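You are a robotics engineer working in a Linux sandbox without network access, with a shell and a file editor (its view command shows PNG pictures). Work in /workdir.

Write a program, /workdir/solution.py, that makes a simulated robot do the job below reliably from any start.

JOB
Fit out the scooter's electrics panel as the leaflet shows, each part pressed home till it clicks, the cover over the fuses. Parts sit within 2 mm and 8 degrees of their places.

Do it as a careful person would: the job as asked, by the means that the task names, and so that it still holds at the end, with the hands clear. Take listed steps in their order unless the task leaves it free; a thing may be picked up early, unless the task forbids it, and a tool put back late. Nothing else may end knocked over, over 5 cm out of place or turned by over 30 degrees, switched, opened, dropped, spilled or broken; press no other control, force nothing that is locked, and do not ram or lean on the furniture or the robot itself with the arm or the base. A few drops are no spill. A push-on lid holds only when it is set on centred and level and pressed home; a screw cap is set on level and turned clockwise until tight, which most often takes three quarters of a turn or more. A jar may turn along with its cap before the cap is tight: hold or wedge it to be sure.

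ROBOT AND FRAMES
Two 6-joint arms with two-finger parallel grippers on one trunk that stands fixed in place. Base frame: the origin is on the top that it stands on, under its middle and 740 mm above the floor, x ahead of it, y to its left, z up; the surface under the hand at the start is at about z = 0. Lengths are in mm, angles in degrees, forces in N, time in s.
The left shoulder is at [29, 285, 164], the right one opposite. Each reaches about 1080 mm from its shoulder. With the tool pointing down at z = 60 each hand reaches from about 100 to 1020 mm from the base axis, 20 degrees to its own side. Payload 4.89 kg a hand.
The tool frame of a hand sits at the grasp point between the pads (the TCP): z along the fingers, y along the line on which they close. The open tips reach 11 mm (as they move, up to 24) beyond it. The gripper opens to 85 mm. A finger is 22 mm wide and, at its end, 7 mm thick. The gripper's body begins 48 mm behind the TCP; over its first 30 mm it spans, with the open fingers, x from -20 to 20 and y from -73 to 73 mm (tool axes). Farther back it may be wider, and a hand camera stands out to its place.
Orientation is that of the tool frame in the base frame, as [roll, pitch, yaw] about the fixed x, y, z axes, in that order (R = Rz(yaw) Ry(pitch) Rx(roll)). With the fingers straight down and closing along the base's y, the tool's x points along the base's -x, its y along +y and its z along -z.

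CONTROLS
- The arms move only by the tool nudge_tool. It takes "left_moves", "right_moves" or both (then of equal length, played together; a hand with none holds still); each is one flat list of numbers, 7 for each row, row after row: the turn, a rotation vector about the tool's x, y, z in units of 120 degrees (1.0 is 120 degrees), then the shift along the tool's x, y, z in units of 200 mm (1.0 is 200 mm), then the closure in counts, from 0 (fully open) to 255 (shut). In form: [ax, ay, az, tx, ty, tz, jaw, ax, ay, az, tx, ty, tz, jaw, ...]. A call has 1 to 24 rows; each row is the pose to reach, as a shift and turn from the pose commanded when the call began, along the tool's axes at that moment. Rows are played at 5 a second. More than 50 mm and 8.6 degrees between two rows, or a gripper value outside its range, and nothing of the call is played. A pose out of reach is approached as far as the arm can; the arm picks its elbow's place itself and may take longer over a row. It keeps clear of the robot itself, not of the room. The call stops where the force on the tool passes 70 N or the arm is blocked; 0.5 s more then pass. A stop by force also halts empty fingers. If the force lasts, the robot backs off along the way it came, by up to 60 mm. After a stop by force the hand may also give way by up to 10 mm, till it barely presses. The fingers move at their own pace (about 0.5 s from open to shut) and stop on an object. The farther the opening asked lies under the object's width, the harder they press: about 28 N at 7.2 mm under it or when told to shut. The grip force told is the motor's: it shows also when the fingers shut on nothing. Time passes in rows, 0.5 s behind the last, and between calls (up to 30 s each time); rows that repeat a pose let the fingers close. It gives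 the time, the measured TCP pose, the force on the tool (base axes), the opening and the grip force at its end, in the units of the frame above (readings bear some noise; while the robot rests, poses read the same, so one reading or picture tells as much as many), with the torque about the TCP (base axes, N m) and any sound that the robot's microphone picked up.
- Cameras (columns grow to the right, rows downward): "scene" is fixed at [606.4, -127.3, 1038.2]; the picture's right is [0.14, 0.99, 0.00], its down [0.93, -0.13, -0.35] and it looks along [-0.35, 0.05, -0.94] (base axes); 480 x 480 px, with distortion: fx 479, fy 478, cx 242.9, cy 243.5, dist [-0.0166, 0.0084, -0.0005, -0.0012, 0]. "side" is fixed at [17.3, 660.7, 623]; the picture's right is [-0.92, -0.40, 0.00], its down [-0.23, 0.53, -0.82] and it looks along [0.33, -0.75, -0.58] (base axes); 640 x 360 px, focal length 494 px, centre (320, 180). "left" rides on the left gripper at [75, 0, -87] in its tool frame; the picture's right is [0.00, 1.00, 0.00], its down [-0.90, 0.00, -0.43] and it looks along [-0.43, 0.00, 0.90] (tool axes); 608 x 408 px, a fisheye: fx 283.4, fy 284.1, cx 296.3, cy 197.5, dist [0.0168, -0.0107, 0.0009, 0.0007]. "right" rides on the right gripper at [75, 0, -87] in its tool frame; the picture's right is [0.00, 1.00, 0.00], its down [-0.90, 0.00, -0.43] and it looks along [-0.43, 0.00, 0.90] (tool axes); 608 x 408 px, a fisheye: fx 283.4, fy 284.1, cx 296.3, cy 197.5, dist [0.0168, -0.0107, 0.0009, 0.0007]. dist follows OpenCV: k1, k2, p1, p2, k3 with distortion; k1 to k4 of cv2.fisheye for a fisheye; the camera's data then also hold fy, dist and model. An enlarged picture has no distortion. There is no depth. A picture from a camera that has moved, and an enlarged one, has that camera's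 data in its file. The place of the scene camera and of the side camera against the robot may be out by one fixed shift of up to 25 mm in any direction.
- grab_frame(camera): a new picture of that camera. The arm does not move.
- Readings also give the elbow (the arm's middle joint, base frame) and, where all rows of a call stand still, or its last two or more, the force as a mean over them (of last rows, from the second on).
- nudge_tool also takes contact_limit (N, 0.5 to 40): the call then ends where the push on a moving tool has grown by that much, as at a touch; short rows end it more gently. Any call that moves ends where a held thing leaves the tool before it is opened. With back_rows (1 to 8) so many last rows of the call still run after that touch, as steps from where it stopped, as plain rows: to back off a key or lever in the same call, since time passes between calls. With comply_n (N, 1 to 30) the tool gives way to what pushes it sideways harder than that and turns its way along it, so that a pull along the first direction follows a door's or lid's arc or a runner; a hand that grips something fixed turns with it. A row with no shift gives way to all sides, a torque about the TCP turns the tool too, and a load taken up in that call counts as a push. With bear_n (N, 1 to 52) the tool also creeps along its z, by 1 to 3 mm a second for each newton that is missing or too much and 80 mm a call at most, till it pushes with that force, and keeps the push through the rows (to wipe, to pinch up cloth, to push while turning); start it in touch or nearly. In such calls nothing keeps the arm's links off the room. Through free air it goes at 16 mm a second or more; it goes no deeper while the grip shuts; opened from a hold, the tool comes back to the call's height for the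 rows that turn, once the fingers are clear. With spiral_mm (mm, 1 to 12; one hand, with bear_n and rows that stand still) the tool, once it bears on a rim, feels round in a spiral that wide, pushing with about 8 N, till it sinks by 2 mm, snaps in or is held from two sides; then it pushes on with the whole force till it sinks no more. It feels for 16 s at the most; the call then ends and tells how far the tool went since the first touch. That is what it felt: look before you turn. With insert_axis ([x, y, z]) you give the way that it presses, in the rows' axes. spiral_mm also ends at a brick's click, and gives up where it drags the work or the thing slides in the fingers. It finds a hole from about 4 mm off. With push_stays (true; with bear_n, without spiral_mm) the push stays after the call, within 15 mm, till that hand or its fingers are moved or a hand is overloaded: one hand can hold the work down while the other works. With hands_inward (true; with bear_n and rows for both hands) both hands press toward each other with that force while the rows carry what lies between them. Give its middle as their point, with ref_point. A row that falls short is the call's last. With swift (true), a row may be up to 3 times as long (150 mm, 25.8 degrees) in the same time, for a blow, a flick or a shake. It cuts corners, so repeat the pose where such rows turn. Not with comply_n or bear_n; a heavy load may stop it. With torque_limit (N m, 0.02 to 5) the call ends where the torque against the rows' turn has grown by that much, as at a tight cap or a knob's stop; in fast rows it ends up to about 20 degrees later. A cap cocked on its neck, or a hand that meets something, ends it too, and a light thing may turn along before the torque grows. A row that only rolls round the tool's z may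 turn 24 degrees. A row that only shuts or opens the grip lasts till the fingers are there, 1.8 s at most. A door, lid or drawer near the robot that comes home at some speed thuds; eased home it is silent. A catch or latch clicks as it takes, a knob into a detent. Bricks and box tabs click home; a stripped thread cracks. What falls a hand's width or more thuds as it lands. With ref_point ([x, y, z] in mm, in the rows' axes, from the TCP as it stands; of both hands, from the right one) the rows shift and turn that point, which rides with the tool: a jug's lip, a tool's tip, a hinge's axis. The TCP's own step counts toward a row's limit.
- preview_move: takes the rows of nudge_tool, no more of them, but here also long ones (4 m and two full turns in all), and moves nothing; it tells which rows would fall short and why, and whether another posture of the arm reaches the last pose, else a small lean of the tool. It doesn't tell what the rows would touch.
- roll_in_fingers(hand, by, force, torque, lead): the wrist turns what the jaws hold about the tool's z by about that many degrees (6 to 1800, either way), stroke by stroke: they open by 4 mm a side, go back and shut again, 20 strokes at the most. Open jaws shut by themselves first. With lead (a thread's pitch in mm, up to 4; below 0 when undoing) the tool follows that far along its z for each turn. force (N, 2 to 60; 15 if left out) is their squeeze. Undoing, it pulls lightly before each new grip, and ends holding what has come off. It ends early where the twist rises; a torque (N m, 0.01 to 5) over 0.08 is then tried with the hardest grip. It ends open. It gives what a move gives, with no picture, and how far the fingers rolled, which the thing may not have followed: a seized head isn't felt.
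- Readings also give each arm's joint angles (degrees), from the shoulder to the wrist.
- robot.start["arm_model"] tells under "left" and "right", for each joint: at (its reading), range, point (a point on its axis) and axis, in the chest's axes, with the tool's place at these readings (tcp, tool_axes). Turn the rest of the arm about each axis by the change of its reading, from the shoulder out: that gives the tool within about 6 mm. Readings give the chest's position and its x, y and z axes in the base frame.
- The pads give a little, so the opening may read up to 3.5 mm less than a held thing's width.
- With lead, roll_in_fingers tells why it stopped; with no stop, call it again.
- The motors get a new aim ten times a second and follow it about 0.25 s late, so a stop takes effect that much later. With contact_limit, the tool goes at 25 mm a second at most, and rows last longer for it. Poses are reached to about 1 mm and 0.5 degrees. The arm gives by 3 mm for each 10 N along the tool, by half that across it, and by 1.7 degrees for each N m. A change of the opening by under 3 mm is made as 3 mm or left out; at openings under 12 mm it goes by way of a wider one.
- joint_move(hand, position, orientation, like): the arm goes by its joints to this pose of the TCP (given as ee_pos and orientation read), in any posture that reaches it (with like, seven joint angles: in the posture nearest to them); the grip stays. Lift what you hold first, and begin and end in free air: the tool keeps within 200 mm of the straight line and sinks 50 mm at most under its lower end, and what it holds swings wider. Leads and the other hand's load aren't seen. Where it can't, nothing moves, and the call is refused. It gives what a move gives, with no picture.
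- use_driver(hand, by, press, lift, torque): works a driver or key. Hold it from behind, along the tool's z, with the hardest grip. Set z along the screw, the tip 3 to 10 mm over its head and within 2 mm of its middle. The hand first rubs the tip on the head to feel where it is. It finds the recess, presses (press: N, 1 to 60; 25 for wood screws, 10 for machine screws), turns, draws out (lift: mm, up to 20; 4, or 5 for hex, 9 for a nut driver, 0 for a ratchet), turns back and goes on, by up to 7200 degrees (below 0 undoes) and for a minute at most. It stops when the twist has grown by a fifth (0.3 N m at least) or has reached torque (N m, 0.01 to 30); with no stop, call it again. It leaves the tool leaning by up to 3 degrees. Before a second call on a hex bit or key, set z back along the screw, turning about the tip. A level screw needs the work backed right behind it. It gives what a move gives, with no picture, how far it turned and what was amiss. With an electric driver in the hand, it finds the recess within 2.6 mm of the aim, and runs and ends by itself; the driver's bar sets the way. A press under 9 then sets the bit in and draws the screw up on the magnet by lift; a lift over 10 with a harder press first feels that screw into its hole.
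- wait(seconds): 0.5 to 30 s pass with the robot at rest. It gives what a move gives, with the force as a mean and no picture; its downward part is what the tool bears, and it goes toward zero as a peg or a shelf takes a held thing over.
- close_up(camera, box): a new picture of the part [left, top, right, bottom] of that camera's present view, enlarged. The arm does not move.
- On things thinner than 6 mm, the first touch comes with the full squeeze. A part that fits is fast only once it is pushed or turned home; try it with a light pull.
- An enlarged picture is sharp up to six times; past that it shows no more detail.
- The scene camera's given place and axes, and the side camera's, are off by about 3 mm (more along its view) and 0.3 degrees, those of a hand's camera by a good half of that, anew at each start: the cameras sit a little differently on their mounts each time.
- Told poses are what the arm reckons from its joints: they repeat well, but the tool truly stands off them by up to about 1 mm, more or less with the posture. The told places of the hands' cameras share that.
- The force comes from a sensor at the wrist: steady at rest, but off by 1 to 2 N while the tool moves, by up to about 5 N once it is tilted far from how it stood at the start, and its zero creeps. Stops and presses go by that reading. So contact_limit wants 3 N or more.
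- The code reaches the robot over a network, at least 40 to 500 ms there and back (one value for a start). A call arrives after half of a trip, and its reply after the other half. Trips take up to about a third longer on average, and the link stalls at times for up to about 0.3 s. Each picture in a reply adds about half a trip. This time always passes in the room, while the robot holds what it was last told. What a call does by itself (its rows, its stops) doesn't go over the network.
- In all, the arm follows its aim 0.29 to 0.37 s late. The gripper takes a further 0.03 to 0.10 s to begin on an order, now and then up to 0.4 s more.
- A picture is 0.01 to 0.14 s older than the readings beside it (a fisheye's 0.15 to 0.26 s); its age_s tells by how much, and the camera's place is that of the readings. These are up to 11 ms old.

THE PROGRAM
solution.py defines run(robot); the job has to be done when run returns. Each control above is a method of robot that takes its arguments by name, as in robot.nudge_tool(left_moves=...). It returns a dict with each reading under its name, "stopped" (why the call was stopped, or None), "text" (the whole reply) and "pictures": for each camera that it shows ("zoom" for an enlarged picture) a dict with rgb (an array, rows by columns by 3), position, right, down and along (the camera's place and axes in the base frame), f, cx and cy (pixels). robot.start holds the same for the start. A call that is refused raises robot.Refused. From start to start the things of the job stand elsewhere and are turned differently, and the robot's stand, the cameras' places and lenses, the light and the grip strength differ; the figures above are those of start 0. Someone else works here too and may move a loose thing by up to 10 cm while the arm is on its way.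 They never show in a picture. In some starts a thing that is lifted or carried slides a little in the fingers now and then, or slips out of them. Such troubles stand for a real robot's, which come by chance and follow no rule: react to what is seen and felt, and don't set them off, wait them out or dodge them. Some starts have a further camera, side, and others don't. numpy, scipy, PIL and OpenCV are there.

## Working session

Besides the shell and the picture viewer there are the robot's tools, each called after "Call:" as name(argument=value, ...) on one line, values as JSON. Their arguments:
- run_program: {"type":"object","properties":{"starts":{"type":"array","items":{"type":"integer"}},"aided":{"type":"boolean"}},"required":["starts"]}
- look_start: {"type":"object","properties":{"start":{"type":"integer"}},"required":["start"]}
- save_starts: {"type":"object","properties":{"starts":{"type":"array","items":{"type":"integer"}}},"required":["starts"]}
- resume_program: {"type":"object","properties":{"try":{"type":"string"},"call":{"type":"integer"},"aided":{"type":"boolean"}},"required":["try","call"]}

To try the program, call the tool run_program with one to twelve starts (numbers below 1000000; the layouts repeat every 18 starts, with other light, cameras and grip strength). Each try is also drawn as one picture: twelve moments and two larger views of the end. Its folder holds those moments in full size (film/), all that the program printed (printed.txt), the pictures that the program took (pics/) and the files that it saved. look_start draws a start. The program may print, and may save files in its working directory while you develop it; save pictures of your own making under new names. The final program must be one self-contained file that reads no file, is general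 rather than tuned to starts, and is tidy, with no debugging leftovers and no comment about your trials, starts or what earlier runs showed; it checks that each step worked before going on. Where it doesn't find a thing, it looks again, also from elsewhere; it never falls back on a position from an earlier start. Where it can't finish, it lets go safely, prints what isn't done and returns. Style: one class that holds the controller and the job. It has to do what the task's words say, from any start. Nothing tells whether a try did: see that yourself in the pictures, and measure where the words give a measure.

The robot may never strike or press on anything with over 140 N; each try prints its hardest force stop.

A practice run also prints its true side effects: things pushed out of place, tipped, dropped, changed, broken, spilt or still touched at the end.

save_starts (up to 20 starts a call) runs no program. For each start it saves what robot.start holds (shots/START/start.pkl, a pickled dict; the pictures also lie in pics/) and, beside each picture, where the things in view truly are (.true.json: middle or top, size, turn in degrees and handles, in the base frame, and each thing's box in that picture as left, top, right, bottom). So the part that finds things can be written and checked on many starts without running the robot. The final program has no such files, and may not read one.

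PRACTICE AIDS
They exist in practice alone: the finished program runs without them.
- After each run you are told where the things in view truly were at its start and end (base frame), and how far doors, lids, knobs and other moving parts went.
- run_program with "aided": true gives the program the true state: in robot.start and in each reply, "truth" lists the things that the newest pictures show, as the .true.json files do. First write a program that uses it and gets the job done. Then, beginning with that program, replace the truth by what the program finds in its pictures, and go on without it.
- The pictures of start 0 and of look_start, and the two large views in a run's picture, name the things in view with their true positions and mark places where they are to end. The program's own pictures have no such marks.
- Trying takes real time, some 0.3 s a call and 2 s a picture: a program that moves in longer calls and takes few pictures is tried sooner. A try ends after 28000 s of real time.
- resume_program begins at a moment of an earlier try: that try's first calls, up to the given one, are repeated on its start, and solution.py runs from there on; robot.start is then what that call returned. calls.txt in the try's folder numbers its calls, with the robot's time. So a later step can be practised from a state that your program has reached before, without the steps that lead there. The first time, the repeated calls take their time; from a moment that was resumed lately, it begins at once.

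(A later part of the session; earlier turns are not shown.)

View /workdir/v/a.png

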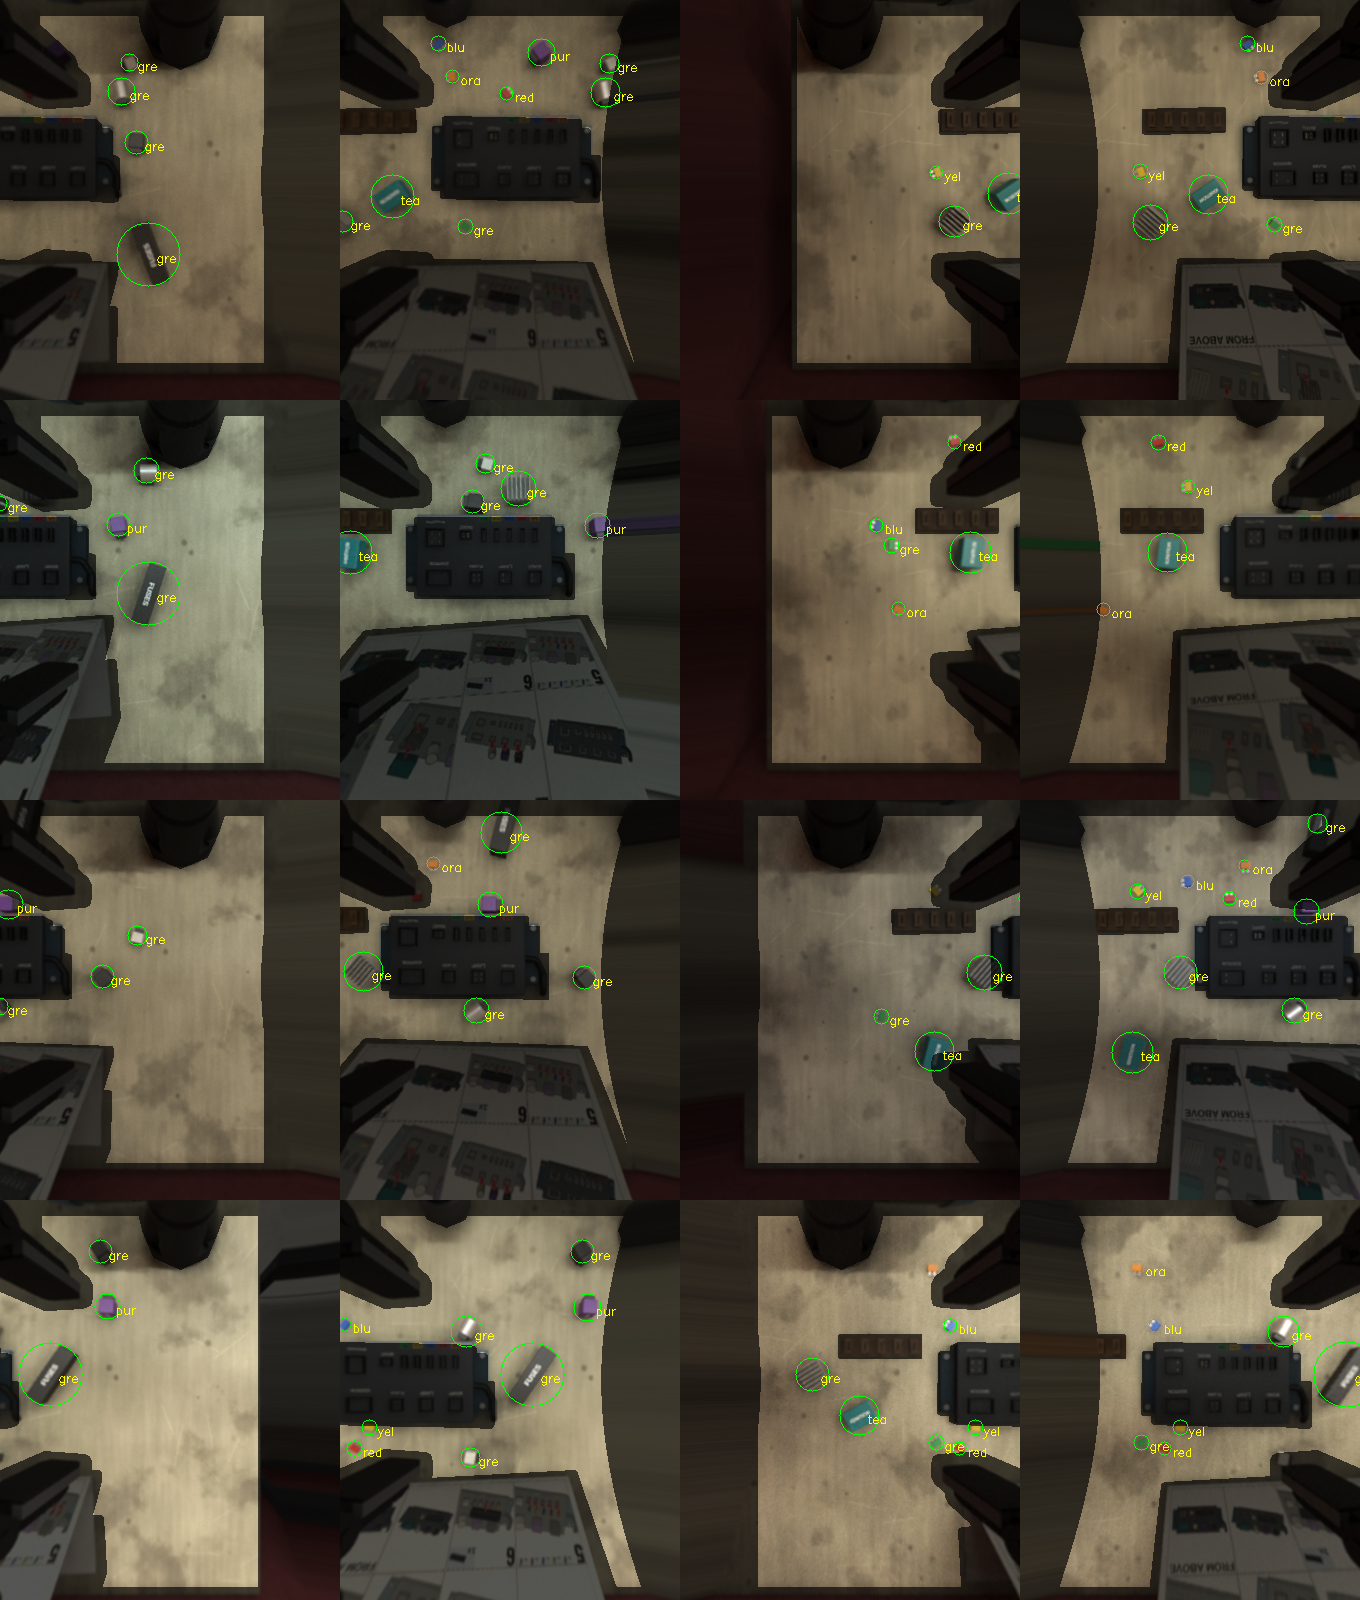

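```bash
cd /workdir; ls; ls runs | tail -30; wc -l src/*; cat src/a_geometry.py
```

```text
ba.py
cams2.pkl
dev.py
e1.py
e2.py
e3.py
e4.py
lib0.py
m0.py
m1.py
mont.py
pg.py
pics
runs
shots
solution.py
src
start0
t1.py
t10.py
t2.py
t3.py
t4.py
t5.py
t6.py
t7.py
t8.py
t9.py
v
002_start2
003_start2
004_start2
005_start2
006_start0
006_start1
006_start3
006_start4
006_start5
006_start6
007_start10
007_start11
007_start12
007_start13
007_start14
007_start15
007_start16
007_start17
007_start2
007_start7
007_start8
007_start9
008_start2
008_start20
008_start38
008_start56
  265 src/a_geometry.py
   41 src/b_camera.py
  176 src/c_fit.py
  111 src/d_plan.py
  593 total
"""Fits out the scooter's electrics panel. Lengths are in mm, angles in degrees, poses are 4x4 matrices."""
import itertools
from types import SimpleNamespace as Record

import cv2
import numpy as np
from scipy.spatial.transform import Rotation

# ---------------------------------------------------------------- poses


def shift(x=0.0, y=0.0, z=0.0):
    pose = np.eye(4)
    pose[:3, 3] = x, y, z
    return pose


def turn(axis, degrees):
    i, j = {"x": (1, 2), "y": (2, 0), "z": (0, 1)}[axis]
    c, s = np.cos(np.radians(degrees)), np.sin(np.radians(degrees))
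    pose = np.eye(4)
    pose[i, i], pose[i, j], pose[j, i], pose[j, j] = c, -s, s, c
    return pose


def pose_of(rotation, position=(0, 0, 0)):
    pose = np.eye(4)
    pose[:3, :3], pose[:3, 3] = np.asarray(rotation)[:3, :3], position
    return pose


def inverse(pose):
    return pose_of(pose[:3, :3].T, -pose[:3, :3].T @ pose[:3, 3])


def apply(pose, points):
    return np.asarray(points, float) @ pose[:3, :3].T + pose[:3, 3]


def rotation_vector(pose):
    return Rotation.from_matrix(pose[:3, :3]).as_rotvec(degrees=True)


def spin(vector):
    return pose_of(Rotation.from_rotvec(vector, degrees=True).as_matrix())


def about(point, motion):
    """The turn `motion`, made round `point`."""
    return shift(*point) @ motion @ shift(*-np.asarray(point, float))


def apart(a, b):
    """Distance and angle between two poses."""
    cosine = (np.trace(a[:3, :3].T @ b[:3, :3]) - 1) / 2
    return np.linalg.norm(a[:3, 3] - b[:3, 3]), np.degrees(np.arccos(np.clip(cosine, -1, 1)))


def between(a, b, share):
    pose = a @ spin(rotation_vector(inverse(a) @ b) * share)
    pose[:3, 3] = a[:3, 3] + share * (b[:3, 3] - a[:3, 3])
    return pose


def unit(vectors):
    vectors = np.asarray(vectors, float)
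    return vectors / (np.linalg.norm(vectors, axis=-1, keepdims=True) + 1e-12)


def bearing(vector):
    return np.degrees(np.arctan2(vector[1], vector[0]))


def wrapped(degrees, period=360.0):
    return (degrees + period / 2) % period - period / 2


# ---------------------------------------------------------------- the things


def box(size, bottom=0.0, x=0.0, y=0.0, radius=0.0, colour=None, round=False, hollow=False):
    """An upright box (or cylinder) with rounded edges, in the frame of the thing that it belongs to."""
    half = np.array(size, float) / 2
    return Record(centre=np.array([x, y, bottom + half[2]]), half=half, radius=radius, colour=colour, round=round,
                  hollow=hollow)


def plugged(body, plug, seat, ways, fins=()):
    return Record(kind="unit", solids=[body, box((*plug, 8.5), radius=0.8, colour="black"), *fins], socket=plug,
                  seat=seat, ways=ways)


def fuse(colour, y):
    blades = [box((5.1, 0.8, 6.5), x=x) for x in (-4.6, 4.6)]
    return Record(kind="fuse", solids=[box((19.1, 5.2, 13), 6.5, radius=0.7, colour=colour), *blades],
                  socket=(19.1, 5.2), seat=(-35, y), ways=2)


# The parts in the leaflet's order. A part's frame lies under its middle and has the panel's axes once it is fitted;
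# `seat` is its place on the panel and `ways` tells in how many turns it fits there.
PARTS = {
    "starter relay": plugged(box((28, 28, 28), 8.5, radius=1.7, colour="black"), (20, 20), (45, 95), 4),
    "lamp relay": plugged(box((28, 28, 28), 8.5, radius=1.7, colour="purple"), (20, 20), (45, 40), 4),
    "flasher relay": plugged(box((30, 30, 32), 8.5, radius=1.2, colour="metal", round=True), (18, 18), (45, -15), 4),
    "voltage regulator": plugged(box((46, 44, 12), 8.5, radius=1.0, colour="grey"), (28, 28), (-30, -92), 2,
                                 [box((46, 2.4, 11), 19.7, y=y, radius=0.3) for y in np.linspace(-20.7, 20.7, 6)]),
    "ignition unit": plugged(box((40, 56, 22), 8.5, radius=1.9, colour="teal"), (24, 40), (45, -85), 2),
    "diode pack": plugged(box((16, 22, 20), 8.5, radius=1.6, colour="white"), (10, 16), (-35, -35), 2),
    "orange fuse": fuse("orange", 95),
    "red fuse": fuse("red", 71),
    "blue fuse": fuse("blue", 47),
    "yellow fuse": fuse("yellow", 23),
    "green fuse": fuse("green", -1),
    "fuse cover": Record(kind="cover", solids=[box((33, 115, 24), radius=0.8, colour="black")], socket=None,
                         seat=(-35, 47), ways=2),
}
PANEL_TOP, SOCKET_DEPTH = 24.6, 8.0
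SOCKETS = [box((part.socket[0] + 6.8, part.socket[1] + 6.8, SOCKET_DEPTH), PANEL_TOP, *part.seat, hollow=True)
           for part in PARTS.values() if part.socket]
LABELS = [box((9, 18, 0), PANEL_TOP + 0.2, -66, part.seat[1], colour=part.solids[0].colour)
          for part in PARTS.values() if part.kind == "fuse"]
PINS = [box((4.1, 1.3, 0), PANEL_TOP + 0.3, *np.add(part.seat, np.multiply(part.socket, quarter)))
        for part in PARTS.values() if part.kind == "unit" for quarter in itertools.product((-0.25, 0.25), repeat=2)]
PANEL = [box((146, 254, PANEL_TOP), radius=2.6), *SOCKETS, *LABELS, *PINS]
PANEL_FITTINGS = [box((118, 300, 10)), box((80, 40, 24), x=35, y=145)]
BLOCK = [box((44, 160, 4.8), radius=0.5, colour="brown")] + [box((29.8, 15.6, 6.2), 4.8, y=32.1 * k) for k in range(-2, 3)]
SHEET = box((2, 420, 303))
SHEET_LEAN = turn("y", 29.2)


def placed(pose, solids):
    """Obstacles (pose of the middle, half size, radius) for solids of a thing at `pose`."""
    return [(pose @ shift(*solid.centre), solid.half, 0.0) for solid in solids]


def leaflet_obstacles(pose):
    """`pose` lies in the middle of the sheet's lower edge, with x pointing away from its reader."""
    return [(pose @ SHEET_LEAN @ shift(5, 0, 152), np.array([8.0, 220, 156]), 0.0),
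            (pose @ shift(140, 0, 70), np.array([55.0, 220, 70]), 0.0)]


POST = [(shift(0, 0, 10), np.array([0.0, 0, 20]), 50.0), (shift(-15, 0, 87), np.array([90.0, 27, 11]), 0.0),
        (shift(0, 0, 90) @ turn("y", -13) @ shift(0, 0, 400), np.array([0.0, 0, 400]), 22.0)]


def distances(points, obstacles):
    """Signed distance from each point to the nearest of the obstacles."""
    poses = np.array([obstacle[0] for obstacle in obstacles])
    local = np.abs((points[None] - poses[:, None, :3, 3]) @ poses[:, :3, :3])
    over = local - np.array([obstacle[1] for obstacle in obstacles])[:, None]
    gaps = np.linalg.norm(np.maximum(over, 0), axis=2) + np.minimum(over.max(axis=2), 0)
    return (gaps - np.array([obstacle[2] for obstacle in obstacles])[:, None]).min(axis=0)


def lattice(solid, spacing):
    """Points on the surface of a solid's box."""
    axes = [np.linspace(-half, half, int(np.ceil(2 * half / spacing)) + 1) for half in solid.half]
    points = np.array(list(itertools.product(*axes)))
    return points[(np.abs(points) > solid.half - 1e-6).any(axis=1)] + solid.centre


# ---------------------------------------------------------------- the arms

SIDE = {"left": 1, "right": -1}
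DOWN = pose_of(np.diag([-1.0, 1.0, -1.0]))
CAMERA = np.array([75.0, 0.0, -87.0])
UPPER_ARM, FOREARM, WRIST_ASIDE, WRIST_AHEAD, HAND = 425.0, 392.0, 134.0, 100.0, 242.0
PAD_WIDTH, PAD_THICKNESS, PAD_LENGTH, OPEN = 22.0, 6.6, 37.5, 85.0


def tip_reach(opening):
    """How far the finger tips lie beyond the TCP."""
    return np.sqrt(57.5 ** 2 - (opening / 2 - 5.65) ** 2) - 33.0


def finger_solids(opening):
    """Boxes round the pads, their holders and the links, in the tool frame."""
    tip, solids = tip_reach(opening), []
    for side in (-1, 1):
        inner = side * opening / 2
        solids += [box((PAD_WIDTH, PAD_THICKNESS, PAD_LENGTH), tip - PAD_LENGTH, y=inner + side * PAD_THICKNESS / 2),
                   box((15, 7, 36), tip - 42.5, y=inner + side * 10),
                   box((30, 34, 22), tip - 61, y=inner + side * 17)]
    return solids


def hand_spheres(opening):
    """Points and radii that cover the hand, in the tool frame."""
    fingers = np.vstack([lattice(solid, 5.6 if i % 3 < 2 else 12) for i, solid in enumerate(finger_solids(opening))])
    reach = 46 + opening / 8
    balls = [(0, y, z, 20) for y in np.linspace(-reach, reach, 7) for z in (-62, -80)]
    balls += [(0, 0, z, 39) for z in np.arange(-112, -245, -22)]
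    balls += [(81, y, -99, 20) for y in (-5, 5)] + [(52, 0, -116, 12)]
    balls += [(-43, y, z, 16) for y in (-6, 6) for z in (-91, -108)]
    balls = np.array(balls, float)
    return np.vstack([fingers, balls[:, :3]]), np.concatenate([np.zeros(len(fingers)), balls[:, 3]])


def arm_frames(arm, joints):
    """The frames of shoulder, elbow, wrist and tool for six joint angles."""
    side = arm.side
    shoulder = shift(*arm.shoulder) @ turn("z", -side * joints[0]) @ turn("y", joints[1])
    elbow = shoulder @ shift(z=UPPER_ARM) @ turn("y", joints[2])
    wrist = elbow @ shift(z=FOREARM) @ turn("y", -joints[3])
    tool = (wrist @ shift(WRIST_AHEAD, -side * WRIST_ASIDE) @ turn("x", side * (joints[4] - 90))
            @ turn("z", side * joints[5]) @ DOWN @ shift(z=HAND))
    return shoulder, elbow, wrist, tool


def arm_joints(arm, tool, spare=5.0):
    """The elbow-up joint angles that reach a tool pose, or None."""
    centre = apply(tool, [0, 0, -HAND]) - arm.shoulder
    radius = np.hypot(*centre[:2])
    if radius < WRIST_ASIDE + 40:
        return None
    heading = bearing(centre) + arm.side * np.degrees(np.arcsin(WRIST_ASIDE / radius))
    rest = turn("z", -heading) @ tool @ DOWN
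    pitch = np.degrees(np.arctan2(rest[0, 2], rest[2, 2]))
    roll = -np.degrees(np.arcsin(np.clip(rest[1, 2], -1, 1)))
    twist = np.degrees(np.arctan2(rest[1, 0], rest[1, 1]))
    ahead = np.sqrt(radius ** 2 - WRIST_ASIDE ** 2) - WRIST_AHEAD * np.cos(np.radians(pitch))
    up = centre[2] + WRIST_AHEAD * np.sin(np.radians(pitch))
    cosine = (ahead ** 2 + up ** 2 - UPPER_ARM ** 2 - FOREARM ** 2) / (2 * UPPER_ARM * FOREARM)
    if abs(cosine) > 0.93:
        return None
    bend = np.arccos(cosine)
    lean = np.degrees(np.arctan2(ahead, up) - np.arctan2(FOREARM * np.sin(bend), UPPER_ARM + FOREARM * cosine))
    joints = np.array([-arm.side * heading, lean, np.degrees(bend), lean + np.degrees(bend) - pitch,
                       90 + arm.side * roll, arm.side * twist])
    if (joints < arm.limits[:, 0] + spare).any() or (joints > arm.limits[:, 1] - spare).any():
        return None
    return joints


def arm_spheres(arm, joints):
    """Points and radii that cover the forearm and the wrist."""
    _, elbow, wrist, tool = arm_frames(arm, joints)
    aside = -arm.side
    forearm = apply(elbow, [(0, aside * 7, z) for z in np.linspace(0, FOREARM, 9)])
    housings = apply(wrist, [(0, aside * y, 0) for y in (-20, 30, 80, 134)]
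                     + [(x, aside * WRIST_ASIDE, 0) for x in (-25, 50, 100)])
    points = np.vstack([forearm, housings, apply(tool, [0, 0, -HAND - 25])])
    return points, np.array([62.0] + [45.0] * (len(points) - 1))


def trunk_obstacles(arm, joints):
    """The base, shoulder and upper arm."""
    shoulder = arm_frames(arm, joints)[0]
    return [(shift(*arm.shoulder) @ shift(z=-85), np.array([0.0, 0, 80]), 72.0),
            (shoulder @ shift(y=-arm.side * 75), np.array([0.0, 85, 0]), 62.0),
            (shoulder @ shift(0, -arm.side * 138, UPPER_ARM / 2), np.array([0.0, 0, UPPER_ARM / 2]), 56.0)]


def limb_obstacles(arm, joints):
    """The forearm, wrist and hand."""
    _, elbow, wrist, tool = arm_frames(arm, joints)
    return [(elbow @ shift(z=FOREARM / 2), np.array([0.0, 0, FOREARM / 2]), 60.0),
            (wrist @ shift(40, -arm.side * 60), np.array([60.0, 75, 0]), 50.0),
            (tool @ shift(20, 0, -130), np.array([50.0, 40, 120]), 35.0)]


def arm_of(start, hand):
    model = start["arm_model"][hand]
    return Record(side=SIDE[hand], shoulder=np.add(model["point"][0], start["chest position"]),
                  limits=np.delete(np.array(model["range"], float), 2, axis=0))
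```

```bash
cd /workdir; cat src/b_camera.py src/c_fit.py src/d_plan.py
```

```text
# ---------------------------------------------------------------- pictures

MOUNT = pose_of(np.array([[0, 1, 0], [-0.90257, 0, -0.43054], [-0.43054, 0, 0.90257]]).T, CAMERA)


def view_of(picture):
    """A picture with its camera's pose (x right, y down, z ahead) and lens."""
    axes = np.array([picture["right"], picture["down"], picture["along"]], float).T
    return Record(rgb=picture["rgb"], pose=pose_of(Rotation.from_matrix(axes).as_matrix(), picture["position"]),
                  focal=np.array([picture["f"], picture.get("fy", picture["f"])]),
                  centre=np.array([picture["cx"], picture["cy"]]),
                  fisheye=picture["dist"] if picture.get("model") == "fisheye" else None, blinds=[])


def project(view, points):
    """Where points show in a view, in pixel indices."""
    local = (np.asarray(points, float) - view.pose[:3, 3]) @ view.pose[:3, :3]
    if view.fisheye is None:
        plane = local[..., :2] / np.maximum(local[..., 2:], 1e-6)
    else:
        aside = np.linalg.norm(local[..., :2], axis=-1, keepdims=True) + 1e-9
        angle = np.arctan2(aside, local[..., 2:])
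        bent = angle * (1 + sum(k * np.minimum(angle, 1.3) ** (2 * i + 2) for i, k in enumerate(view.fisheye)))
        plane = local[..., :2] / aside * bent
    return plane * view.focal + view.centre - 0.5


def sample(image, pixels):
    """Interpolated values of an image at an array of pixel positions."""
    flat = np.asarray(pixels, np.float32).reshape(-1, 2)
    padded = np.zeros((-(-len(flat) // 512) * 512 or 512, 2), np.float32)
    padded[:len(flat)] = flat
    values = cv2.remap(image, padded.reshape(-1, 512, 2), None, cv2.INTER_LINEAR, borderMode=cv2.BORDER_REPLICATE)
    return values.reshape(len(padded), -1)[:len(flat)].reshape(np.shape(pixels)[:-1] + image.shape[2:])


def in_picture(view, pixels, border=3):
    height, width = view.rgb.shape[:2]
    return ((pixels >= border) & (pixels < [width - border, height - border])).all(axis=-1)


# ---------------------------------------------------------------- fitting models to pictures


def edges_of(solid):
    """Rows of: a point on an edge's core line, its direction, and the normals of the two faces that meet there."""
    if not hasattr(solid, "edges"):
        core, axes, rows = solid.half - solid.radius, np.eye(3), []
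        if solid.round:
            for angle, up in itertools.product(np.arange(0, 360, 9.0), (-axes[2], axes[2])):
                out, along = turn("z", angle)[:3, :2].T
                rows.append((out * core[0] + up * core[2], along, out, up))
        else:
            for k, a, b in itertools.product(range(3), (-1, 1), (-1, 1)):
                first, second = a * axes[k - 1], b * axes[k - 2]
                count = int(3.5 * np.sqrt(core[k])) if core[k] > 0.5 else 0
                for share in (np.arange(count) * 2 + 1 - count) / max(count, 1):
                    rows.append(((first + second + share * axes[k]) * core, axes[k], first, second))
        solid.edges = np.array(rows)
    return solid.edges


def pad_lines(opening):
    """A solid that is nothing but the sharp edges of the two pads, as the hand's camera sees them."""
    tip, x, rows = tip_reach(opening), PAD_WIDTH / 2 - 0.15, []
    back = tip - PAD_LENGTH + 0.3
    for side in (-1, 1):
        inner, outer = side * opening / 2, side * (opening / 2 + PAD_THICKNESS)
        lines = [((a, y, back), (a, y, tip - 5)) for a, y in ((x, inner), (x, outer), (-x, inner))]
        lines += [((x, inner, z), (x, outer, z)) for z in (back, tip - 3.4)] + [((-6, inner, tip), (6, inner, tip))]
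        for start, end in np.array(lines):
            rows += [(point, unit(end - start), (0, 0, -1), (0, 0, 1)) for point in np.linspace(start, end, 12)[1:-1]]
    solid = box((0, 0, 0))
    solid.edges = np.array(rows)
    return solid


def hidden(points, eye, obstacles, margin=0.0):
    """Tells which points have an obstacle, grown by `margin`, between them and the eye."""
    if not obstacles:
        return np.zeros(len(points), bool)
    poses = np.array([obstacle[0] for obstacle in obstacles])
    half = np.maximum(np.array([obstacle[1] + obstacle[2] for obstacle in obstacles]) + margin, 0)[:, None]
    start = (points[None] - poses[:, None, :3, 3]) @ poses[:, :3, :3]
    way = (eye - points) @ poses[:, :3, :3] + 1e-9
    near, far = (-np.sign(way) * half - start) / way, (np.sign(way) * half - start) / way
    return (np.maximum(near.max(axis=2), 0) < np.minimum(far.min(axis=2), 1)).any(axis=0)


def cores(solids):
    """Obstacles that lie just inside the solids."""
    obstacles = []
    for solid in solids:
        half = solid.half - 0.3 * solid.radius - 0.1
        if solid.round:
            obstacles += [(shift(*solid.centre) @ turn("z", angle), half * [0.97, 0.24, 1], 0.0)
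                          for angle in np.arange(0, 180, 22.5)]
        elif half.min() > 0 and not solid.hollow:
            obstacles.append((shift(*solid.centre), half, 0.0))
    return obstacles


def outline(view, solids, pose, blinds=()):
    """The visible edges of a thing: points, their pixels, normals in the picture and weights."""
    eye, pieces = apply(inverse(pose), view.pose[:3, 3]), []
    for solid in solids:
        rows = edges_of(solid)
        if solid.round:
            towards = eye - solid.centre
            aside = np.degrees(np.arccos(min(1.0, solid.half[0] / np.hypot(*towards[:2]))))
            core = solid.half - solid.radius
            frames = [turn("z", bearing(towards) + side * aside)[:3, :3] @ np.diag([1, -side, 1]) for side in (-1, 1)]
            flanks = [(f @ [core[0], 0, z], f[:, 2], f @ [0.7, 0.7, 0], f @ [0.7, -0.7, 0])
                      for f in frames for z in np.linspace(-core[2], core[2], 16)]
            rows = np.concatenate([rows, np.array(flanks)])
        points, along, first, second = rows[:, 0] + solid.centre, rows[:, 1], rows[:, 2], rows[:, 3]
        rays = unit(eye - points)
        facing = np.array([(rays * first).sum(axis=1), (rays * second).sum(axis=1)])
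        rim = facing.min(axis=0) <= 0
        across = unit(np.cross(along, rays))
        across *= np.copysign(1, (across * (first + second)).sum(axis=1, keepdims=True))
        points = points + solid.radius * np.where(rim[:, None], across, unit(first + second))
        weights = np.where(rim, 1.0, 0.5 * np.clip(facing.min(axis=0) * 4, 0, 1))
        pieces.append(np.column_stack([points, along, across, weights])[facing.max(axis=0) > 0])
    rows = np.vstack(pieces)
    rows = rows[~hidden(rows[:, :3], eye, cores(solids))]
    points, along, across = apply(pose, rows[:, :3]), rows[:, 3:6] @ pose[:3, :3].T, rows[:, 6:9] @ pose[:3, :3].T
    pixels = project(view, points)
    step = project(view, points + along) - pixels
    normals = unit(step[:, ::-1] * [1, -1])
    normals *= np.sign(((project(view, points + across) - pixels) * normals).sum(axis=1, keepdims=True))
    keep = in_picture(view, pixels) & ~hidden(points, view.pose[:3, 3], [*view.blinds, *blinds], 1.5)
    return Record(points=points[keep], pixels=pixels[keep], normals=normals[keep], weights=rows[keep, 9],
                  share=keep.mean() if len(keep) else 0.0)


def tones(view):
    """The picture as logarithms of brightness, redness and blueness, in which shadows change only the first."""
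    if not hasattr(view, "tones"):
        red, green, blue = np.log(cv2.GaussianBlur(view.rgb.astype(np.float32), (0, 0), 0.8) + 12).transpose(2, 0, 1)
        view.tones = np.dstack([(red + green + blue) / 3, red - green, blue - green])
    return view.tones


def scale_at(view, point):
    """Pixels to the millimetre."""
    return view.focal[0] / np.linalg.norm(np.asarray(point) - view.pose[:3, 3])


def edge_peaks(view, edges, reach):
    """Offsets (pixels) and strengths of the picture's edges within `reach` pixels across each model edge."""
    offsets = np.arange(-int(reach) - 3, int(reach) + 4.0)
    along = edges.normals[:, ::-1] * [1, -1]
    spots = (edges.pixels[:, None, None] + offsets[:, None, None] * edges.normals[:, None, None]
             + np.array([-2.0, 0, 2])[:, None] * along[:, None, None])
    profile = sample(tones(view), spots).mean(axis=2)
    slope = np.linalg.norm((profile[:, 2:] - profile[:, :-2]) * [1, 1.5, 1.5], axis=2)
    before, here, after = slope[:, :-2], slope[:, 1:-1], slope[:, 2:]
    fine = 0.5 * (before - after) / np.minimum(before - 2 * here + after, -1e-6)
    strength = np.where((here > before) & (here >= after), here ** 2 / (here ** 2 + 0.06 ** 2), 0)
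    return offsets[2:-2] + np.clip(fine, -0.5, 0.5), strength


def fit(view, solids, pose, spread, axes=DOWN, blinds=(), reach=3.0):
    """Moves a thing till its edges lie on the picture's, from up to `reach` off.

    `spread` tells how far it may shift along and turn about `axes`. Gives the pose, a score from 0 to 1 and the share
    of the edges that is in view.
    """
    pivot, axes, spread = apply(pose, solids[0].centre), axes[:3, :3], np.array(spread, float) + 1e-4
    scale, moved = scale_at(view, pivot), np.zeros(6)
    finest = max(1.0, 0.25 * scale)
    for width in np.geomspace(max(0.6 * reach * scale, finest), finest, 4):
        edges = outline(view, solids, pose, blinds)
        if len(edges.points) < 12:
            return Record(pose=pose, score=0.0, share=0.0)
        offsets, strength = edge_peaks(view, edges, 2.5 * width)
        slide = np.stack([((project(view, edges.points + axis) - edges.pixels) * edges.normals).sum(axis=1)
                          for axis in axes.T], axis=1)
        effect = np.hstack([slide, np.radians(np.cross((edges.points - pivot) @ axes, slide))])
        step = np.zeros(6)
        for _ in range(6):
            pull = strength * np.exp(-0.5 * ((offsets - (effect @ step)[:, None]) / width) ** 2)
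            total = pull.sum(axis=1) + 1e-9
            weighted = effect.T * edges.weights * total / (total + 0.3) / (2 * width) ** 2
            step = np.linalg.solve(weighted @ effect + np.diag(spread ** -2.0),
                                   weighted @ ((pull * offsets).sum(axis=1) / total) - moved / spread ** 2)
        moved += step
        pose = shift(*axes @ step[:3]) @ about(pivot, spin(axes @ step[3:])) @ pose
        pivot = pivot + axes @ step[:3]
    return Record(pose=pose, score=np.average(pull.max(axis=1), weights=edges.weights + 1e-9), share=edges.share)


def edge_field(view, blur):
    """Blurred edge strength by direction: the picture's saturated structure tensor (xx, xy, yy)."""
    slopes = [cv2.Sobel(tones(view), cv2.CV_32F, *order) * np.float32([0.25, 0.37, 0.37]) for order in ((1, 0), (0, 1))]
    field = np.dstack([(slopes[i] * slopes[j]).sum(axis=2) for i, j in ((0, 0), (0, 1), (1, 1))])
    return cv2.GaussianBlur(field / (field[..., :1] + field[..., 2:] + 0.12 ** 2), (0, 0), blur)


def sweep(view, solids, poses, radius, step, blinds=()):
    """Slides each pose over the table by up to `radius`; gives the best place of each, the likeliest first."""
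    middle = apply(poses[0], solids[0].centre)
    field = edge_field(view, max(0.7, 0.55 * step * scale_at(view, middle)))
    span = np.arange(-(radius // step), radius // step + 1) * step
    shifts = np.array([(x, y, 0) for x in span for y in span if np.hypot(x, y) <= radius])
    slides, results = project(view, middle + shifts) - project(view, middle), []
    for pose in poses:
        edges = outline(view, solids, pose, blinds)
        if len(edges.points) >= 12:
            x, y = edges.normals.T
            across = np.column_stack([x * x - 0.4 * y * y, 2.8 * x * y, y * y - 0.4 * x * x]) * edges.weights[:, None]
            scores = np.einsum("spk,pk->s", sample(field, edges.pixels + slides[:, None]), across) / edges.weights.sum()
            results.append((scores.max(), shift(*shifts[scores.argmax()]) @ pose))
    return [pose for _, pose in sorted(results, key=lambda result: -result[0])]


# ---------------------------------------------------------------- the table as a wide picture shows it

CELL, CORNER = 2.0, np.array([0.0, -800.0])
TABLE = np.stack(np.meshgrid(np.arange(0, 840, CELL), np.arange(-800, 800, CELL), [0.0], indexing="ij"), -1)[:, :, 0]
# Per colour: the direction in which it lies from the table's in the plane of redness and blueness, the tolerance of
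# that direction, and the least distance.
HUES = {"red": (6, 28, 0.42), "orange": (-50, 22, 0.42), "yellow": (-92, 19, 0.4), "green": (-150, 22, 0.3),
        "teal": (168, 18, 0.3), "blue": (122, 24, 0.42), "purple": (68, 24, 0.36), "brown": (-28, 42, 0.1)}


def footprint(chart, points):
    """The (column, row) of the cells that points hide from the chart's camera."""
    stretch = chart.eye[2] / np.maximum(chart.eye[2] - points[..., 2:], 10)
    return ((chart.eye[:2] + (points[..., :2] - chart.eye[:2]) * stretch - CORNER) / CELL)[..., ::-1]


def shadow(chart, obstacles, margin=0.0):
    """The cells that obstacles, grown by `margin`, hide from the chart's camera."""
    mask = np.zeros(TABLE.shape[:2], np.uint8)
    around = unit(list(itertools.product((-1, 0, 1), repeat=3)))
    for pose, half, radius in obstacles:
        core = apply(pose, lattice(Record(half=half, centre=0), 60))
        points = (core[:, None] + around * (radius + margin)).reshape(-1, 3)
        points = points[points[:, 2] < chart.eye[2] - 20]
        points[:, 2] = np.maximum(points[:, 2], 0)
        if len(points):
            cv2.fillConvexPoly(mask, cv2.convexHull(footprint(chart, points).round().astype(np.int32)), 1)
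    return mask > 0


def chart_of(view, obstacles):
    """Lays a view onto the table's plane: which cells it shows, and their tones."""
    chart, pixels = Record(eye=view.pose[:3, 3], view=view), project(view, TABLE)
    rays = unit(TABLE - chart.eye)
    chart.seen = (in_picture(view, pixels) & (rays @ view.pose[:3, 2] > 0.5) & (rays[..., 2] < -0.45)
                  & ~shadow(chart, [*view.blinds, *obstacles], 5))
    red, green, blue = np.log(sample(cv2.GaussianBlur(view.rgb.astype(np.float32), (0, 0), 0.8), pixels) + 4).T
    chart.tones = np.dstack([(red + green + blue).T / 3, (red - green).T, (blue - green).T])
    return chart


def table_tone(chart):
    """The tone of the bare table, which is the yellowest of the large surfaces."""
    tones = chart.tones[chart.seen]
    low, high = np.percentile(tones[:, 2], (5, 40))
    return np.median(tones[(tones[:, 2] >= low) & (tones[:, 2] <= high)], axis=0)


def colour_mask(chart, colour):
    """The cells of a colour. "table" is the bare table; black, white and the greys count as one."""
    light, red, blue = (chart.tones - chart.table).transpose(2, 0, 1)
    if colour == "table":
        return chart.seen & (np.abs(red - 0.04) < 0.16) & (np.abs(blue) < 0.11)
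    if colour in HUES:
        hue, width, least = HUES[colour]
        return chart.seen & (np.abs(wrapped(bearing([red, blue]) - hue)) < width) & (np.hypot(red, blue) > least)
    return chart.seen & (np.abs(red) < 0.2) & (blue < 0.36) & (blue - 0.4 * np.maximum(red, 0) > 0.085)


def blobs(mask, thinnest, least):
    """(middle, radius) of each patch that is `thinnest` across and `least` square millimetres large, largest first."""
    disc = cv2.getStructuringElement(cv2.MORPH_ELLIPSE, (int(thinnest / CELL) | 1,) * 2)
    patches = cv2.morphologyEx(cv2.morphologyEx(mask.astype(np.uint8), cv2.MORPH_CLOSE, np.ones((3, 3))),
                               cv2.MORPH_OPEN, disc)
    contours = cv2.findContours(patches, cv2.RETR_EXTERNAL, cv2.CHAIN_APPROX_NONE)[0]
    circles = [cv2.minEnclosingCircle(contour) for contour in sorted(contours, key=cv2.contourArea, reverse=True)
               if (cv2.contourArea(contour) + len(contour) / 2) * CELL ** 2 >= least]
    return [(np.array([*(CORNER + CELL * np.array(middle[::-1])), 0]), CELL * radius) for middle, radius in circles]


def best_cover(charts, colour, inside, outside, poses):
    """The pose at which the points `inside` have a colour in the charts and those `outside` have not, and its score."""
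    points = np.vstack([inside, outside])
    signs = np.concatenate([np.full(len(inside), 1 / len(inside)), np.full(len(outside), -1 / len(outside))])
    moved = (points @ poses[:, :3, :3].transpose(0, 2, 1) + poses[:, None, :3, 3]).astype(np.float32)
    scores = np.zeros(len(poses))
    for chart in charts:
        votes = cv2.GaussianBlur(np.float32(2 * colour_mask(chart, colour) - 1.0) * chart.seen, (0, 0), 2.5)
        scores += sample(np.pad(votes[1:-1, 1:-1], 1), footprint(chart, moved)) @ signs
    return poses[scores.argmax()], scores.max()


def pose_grid(xs, ys, yaws):
    return np.array([shift(x, y) @ heading for heading in [turn("z", yaw) for yaw in yaws] for x in xs for y in ys])


def find_face(charts, colour, frame, size, poses):
    """Finds the pose of a thing by a face of one colour, which has `size` and lies in the x-y plane of `frame`."""
    corners = np.array([(x, y, 0) for x in np.linspace(-1, 1, 5) for y in np.linspace(-1, 1, 7)
                        if max(abs(x), abs(y)) == 1])
    half = np.array([*size, 0]) / 2
    inside, outside = apply(frame, corners * (half - 8)), apply(frame, corners * (half + 14))
    pose, _ = best_cover(charts, colour, inside, outside, poses)
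    fine = np.arange(-12, 13, 3.0)
    return best_cover(charts, colour, inside, outside, pose @ pose_grid(fine, fine, np.arange(-8, 9, 1.0)))


def table_edges(charts):
    """How far the bare table reaches ahead, to the left and to the right."""
    bare = sum(colour_mask(chart, "table").astype(float) for chart in charts)
    seen = sum(chart.seen.astype(float) for chart in charts)
    x, y = TABLE[..., 0], TABLE[..., 1]
    edges = []
    for along, band in ((x, np.abs(y) < 480), (y, np.abs(x - 370) < 180), (-y, np.abs(x - 370) < 180)):
        steps = np.maximum(along[band] // 6, 0).astype(int)
        shown, plain = np.bincount(steps, seen[band]), np.bincount(steps, bare[band])
        good = (shown > 40) & (plain > 0.55 * shown)
        edges.append(6.0 * np.flatnonzero(good[2:] & good[1:-1] & good[:-2]).max(initial=0) + 15)
    return edges
```

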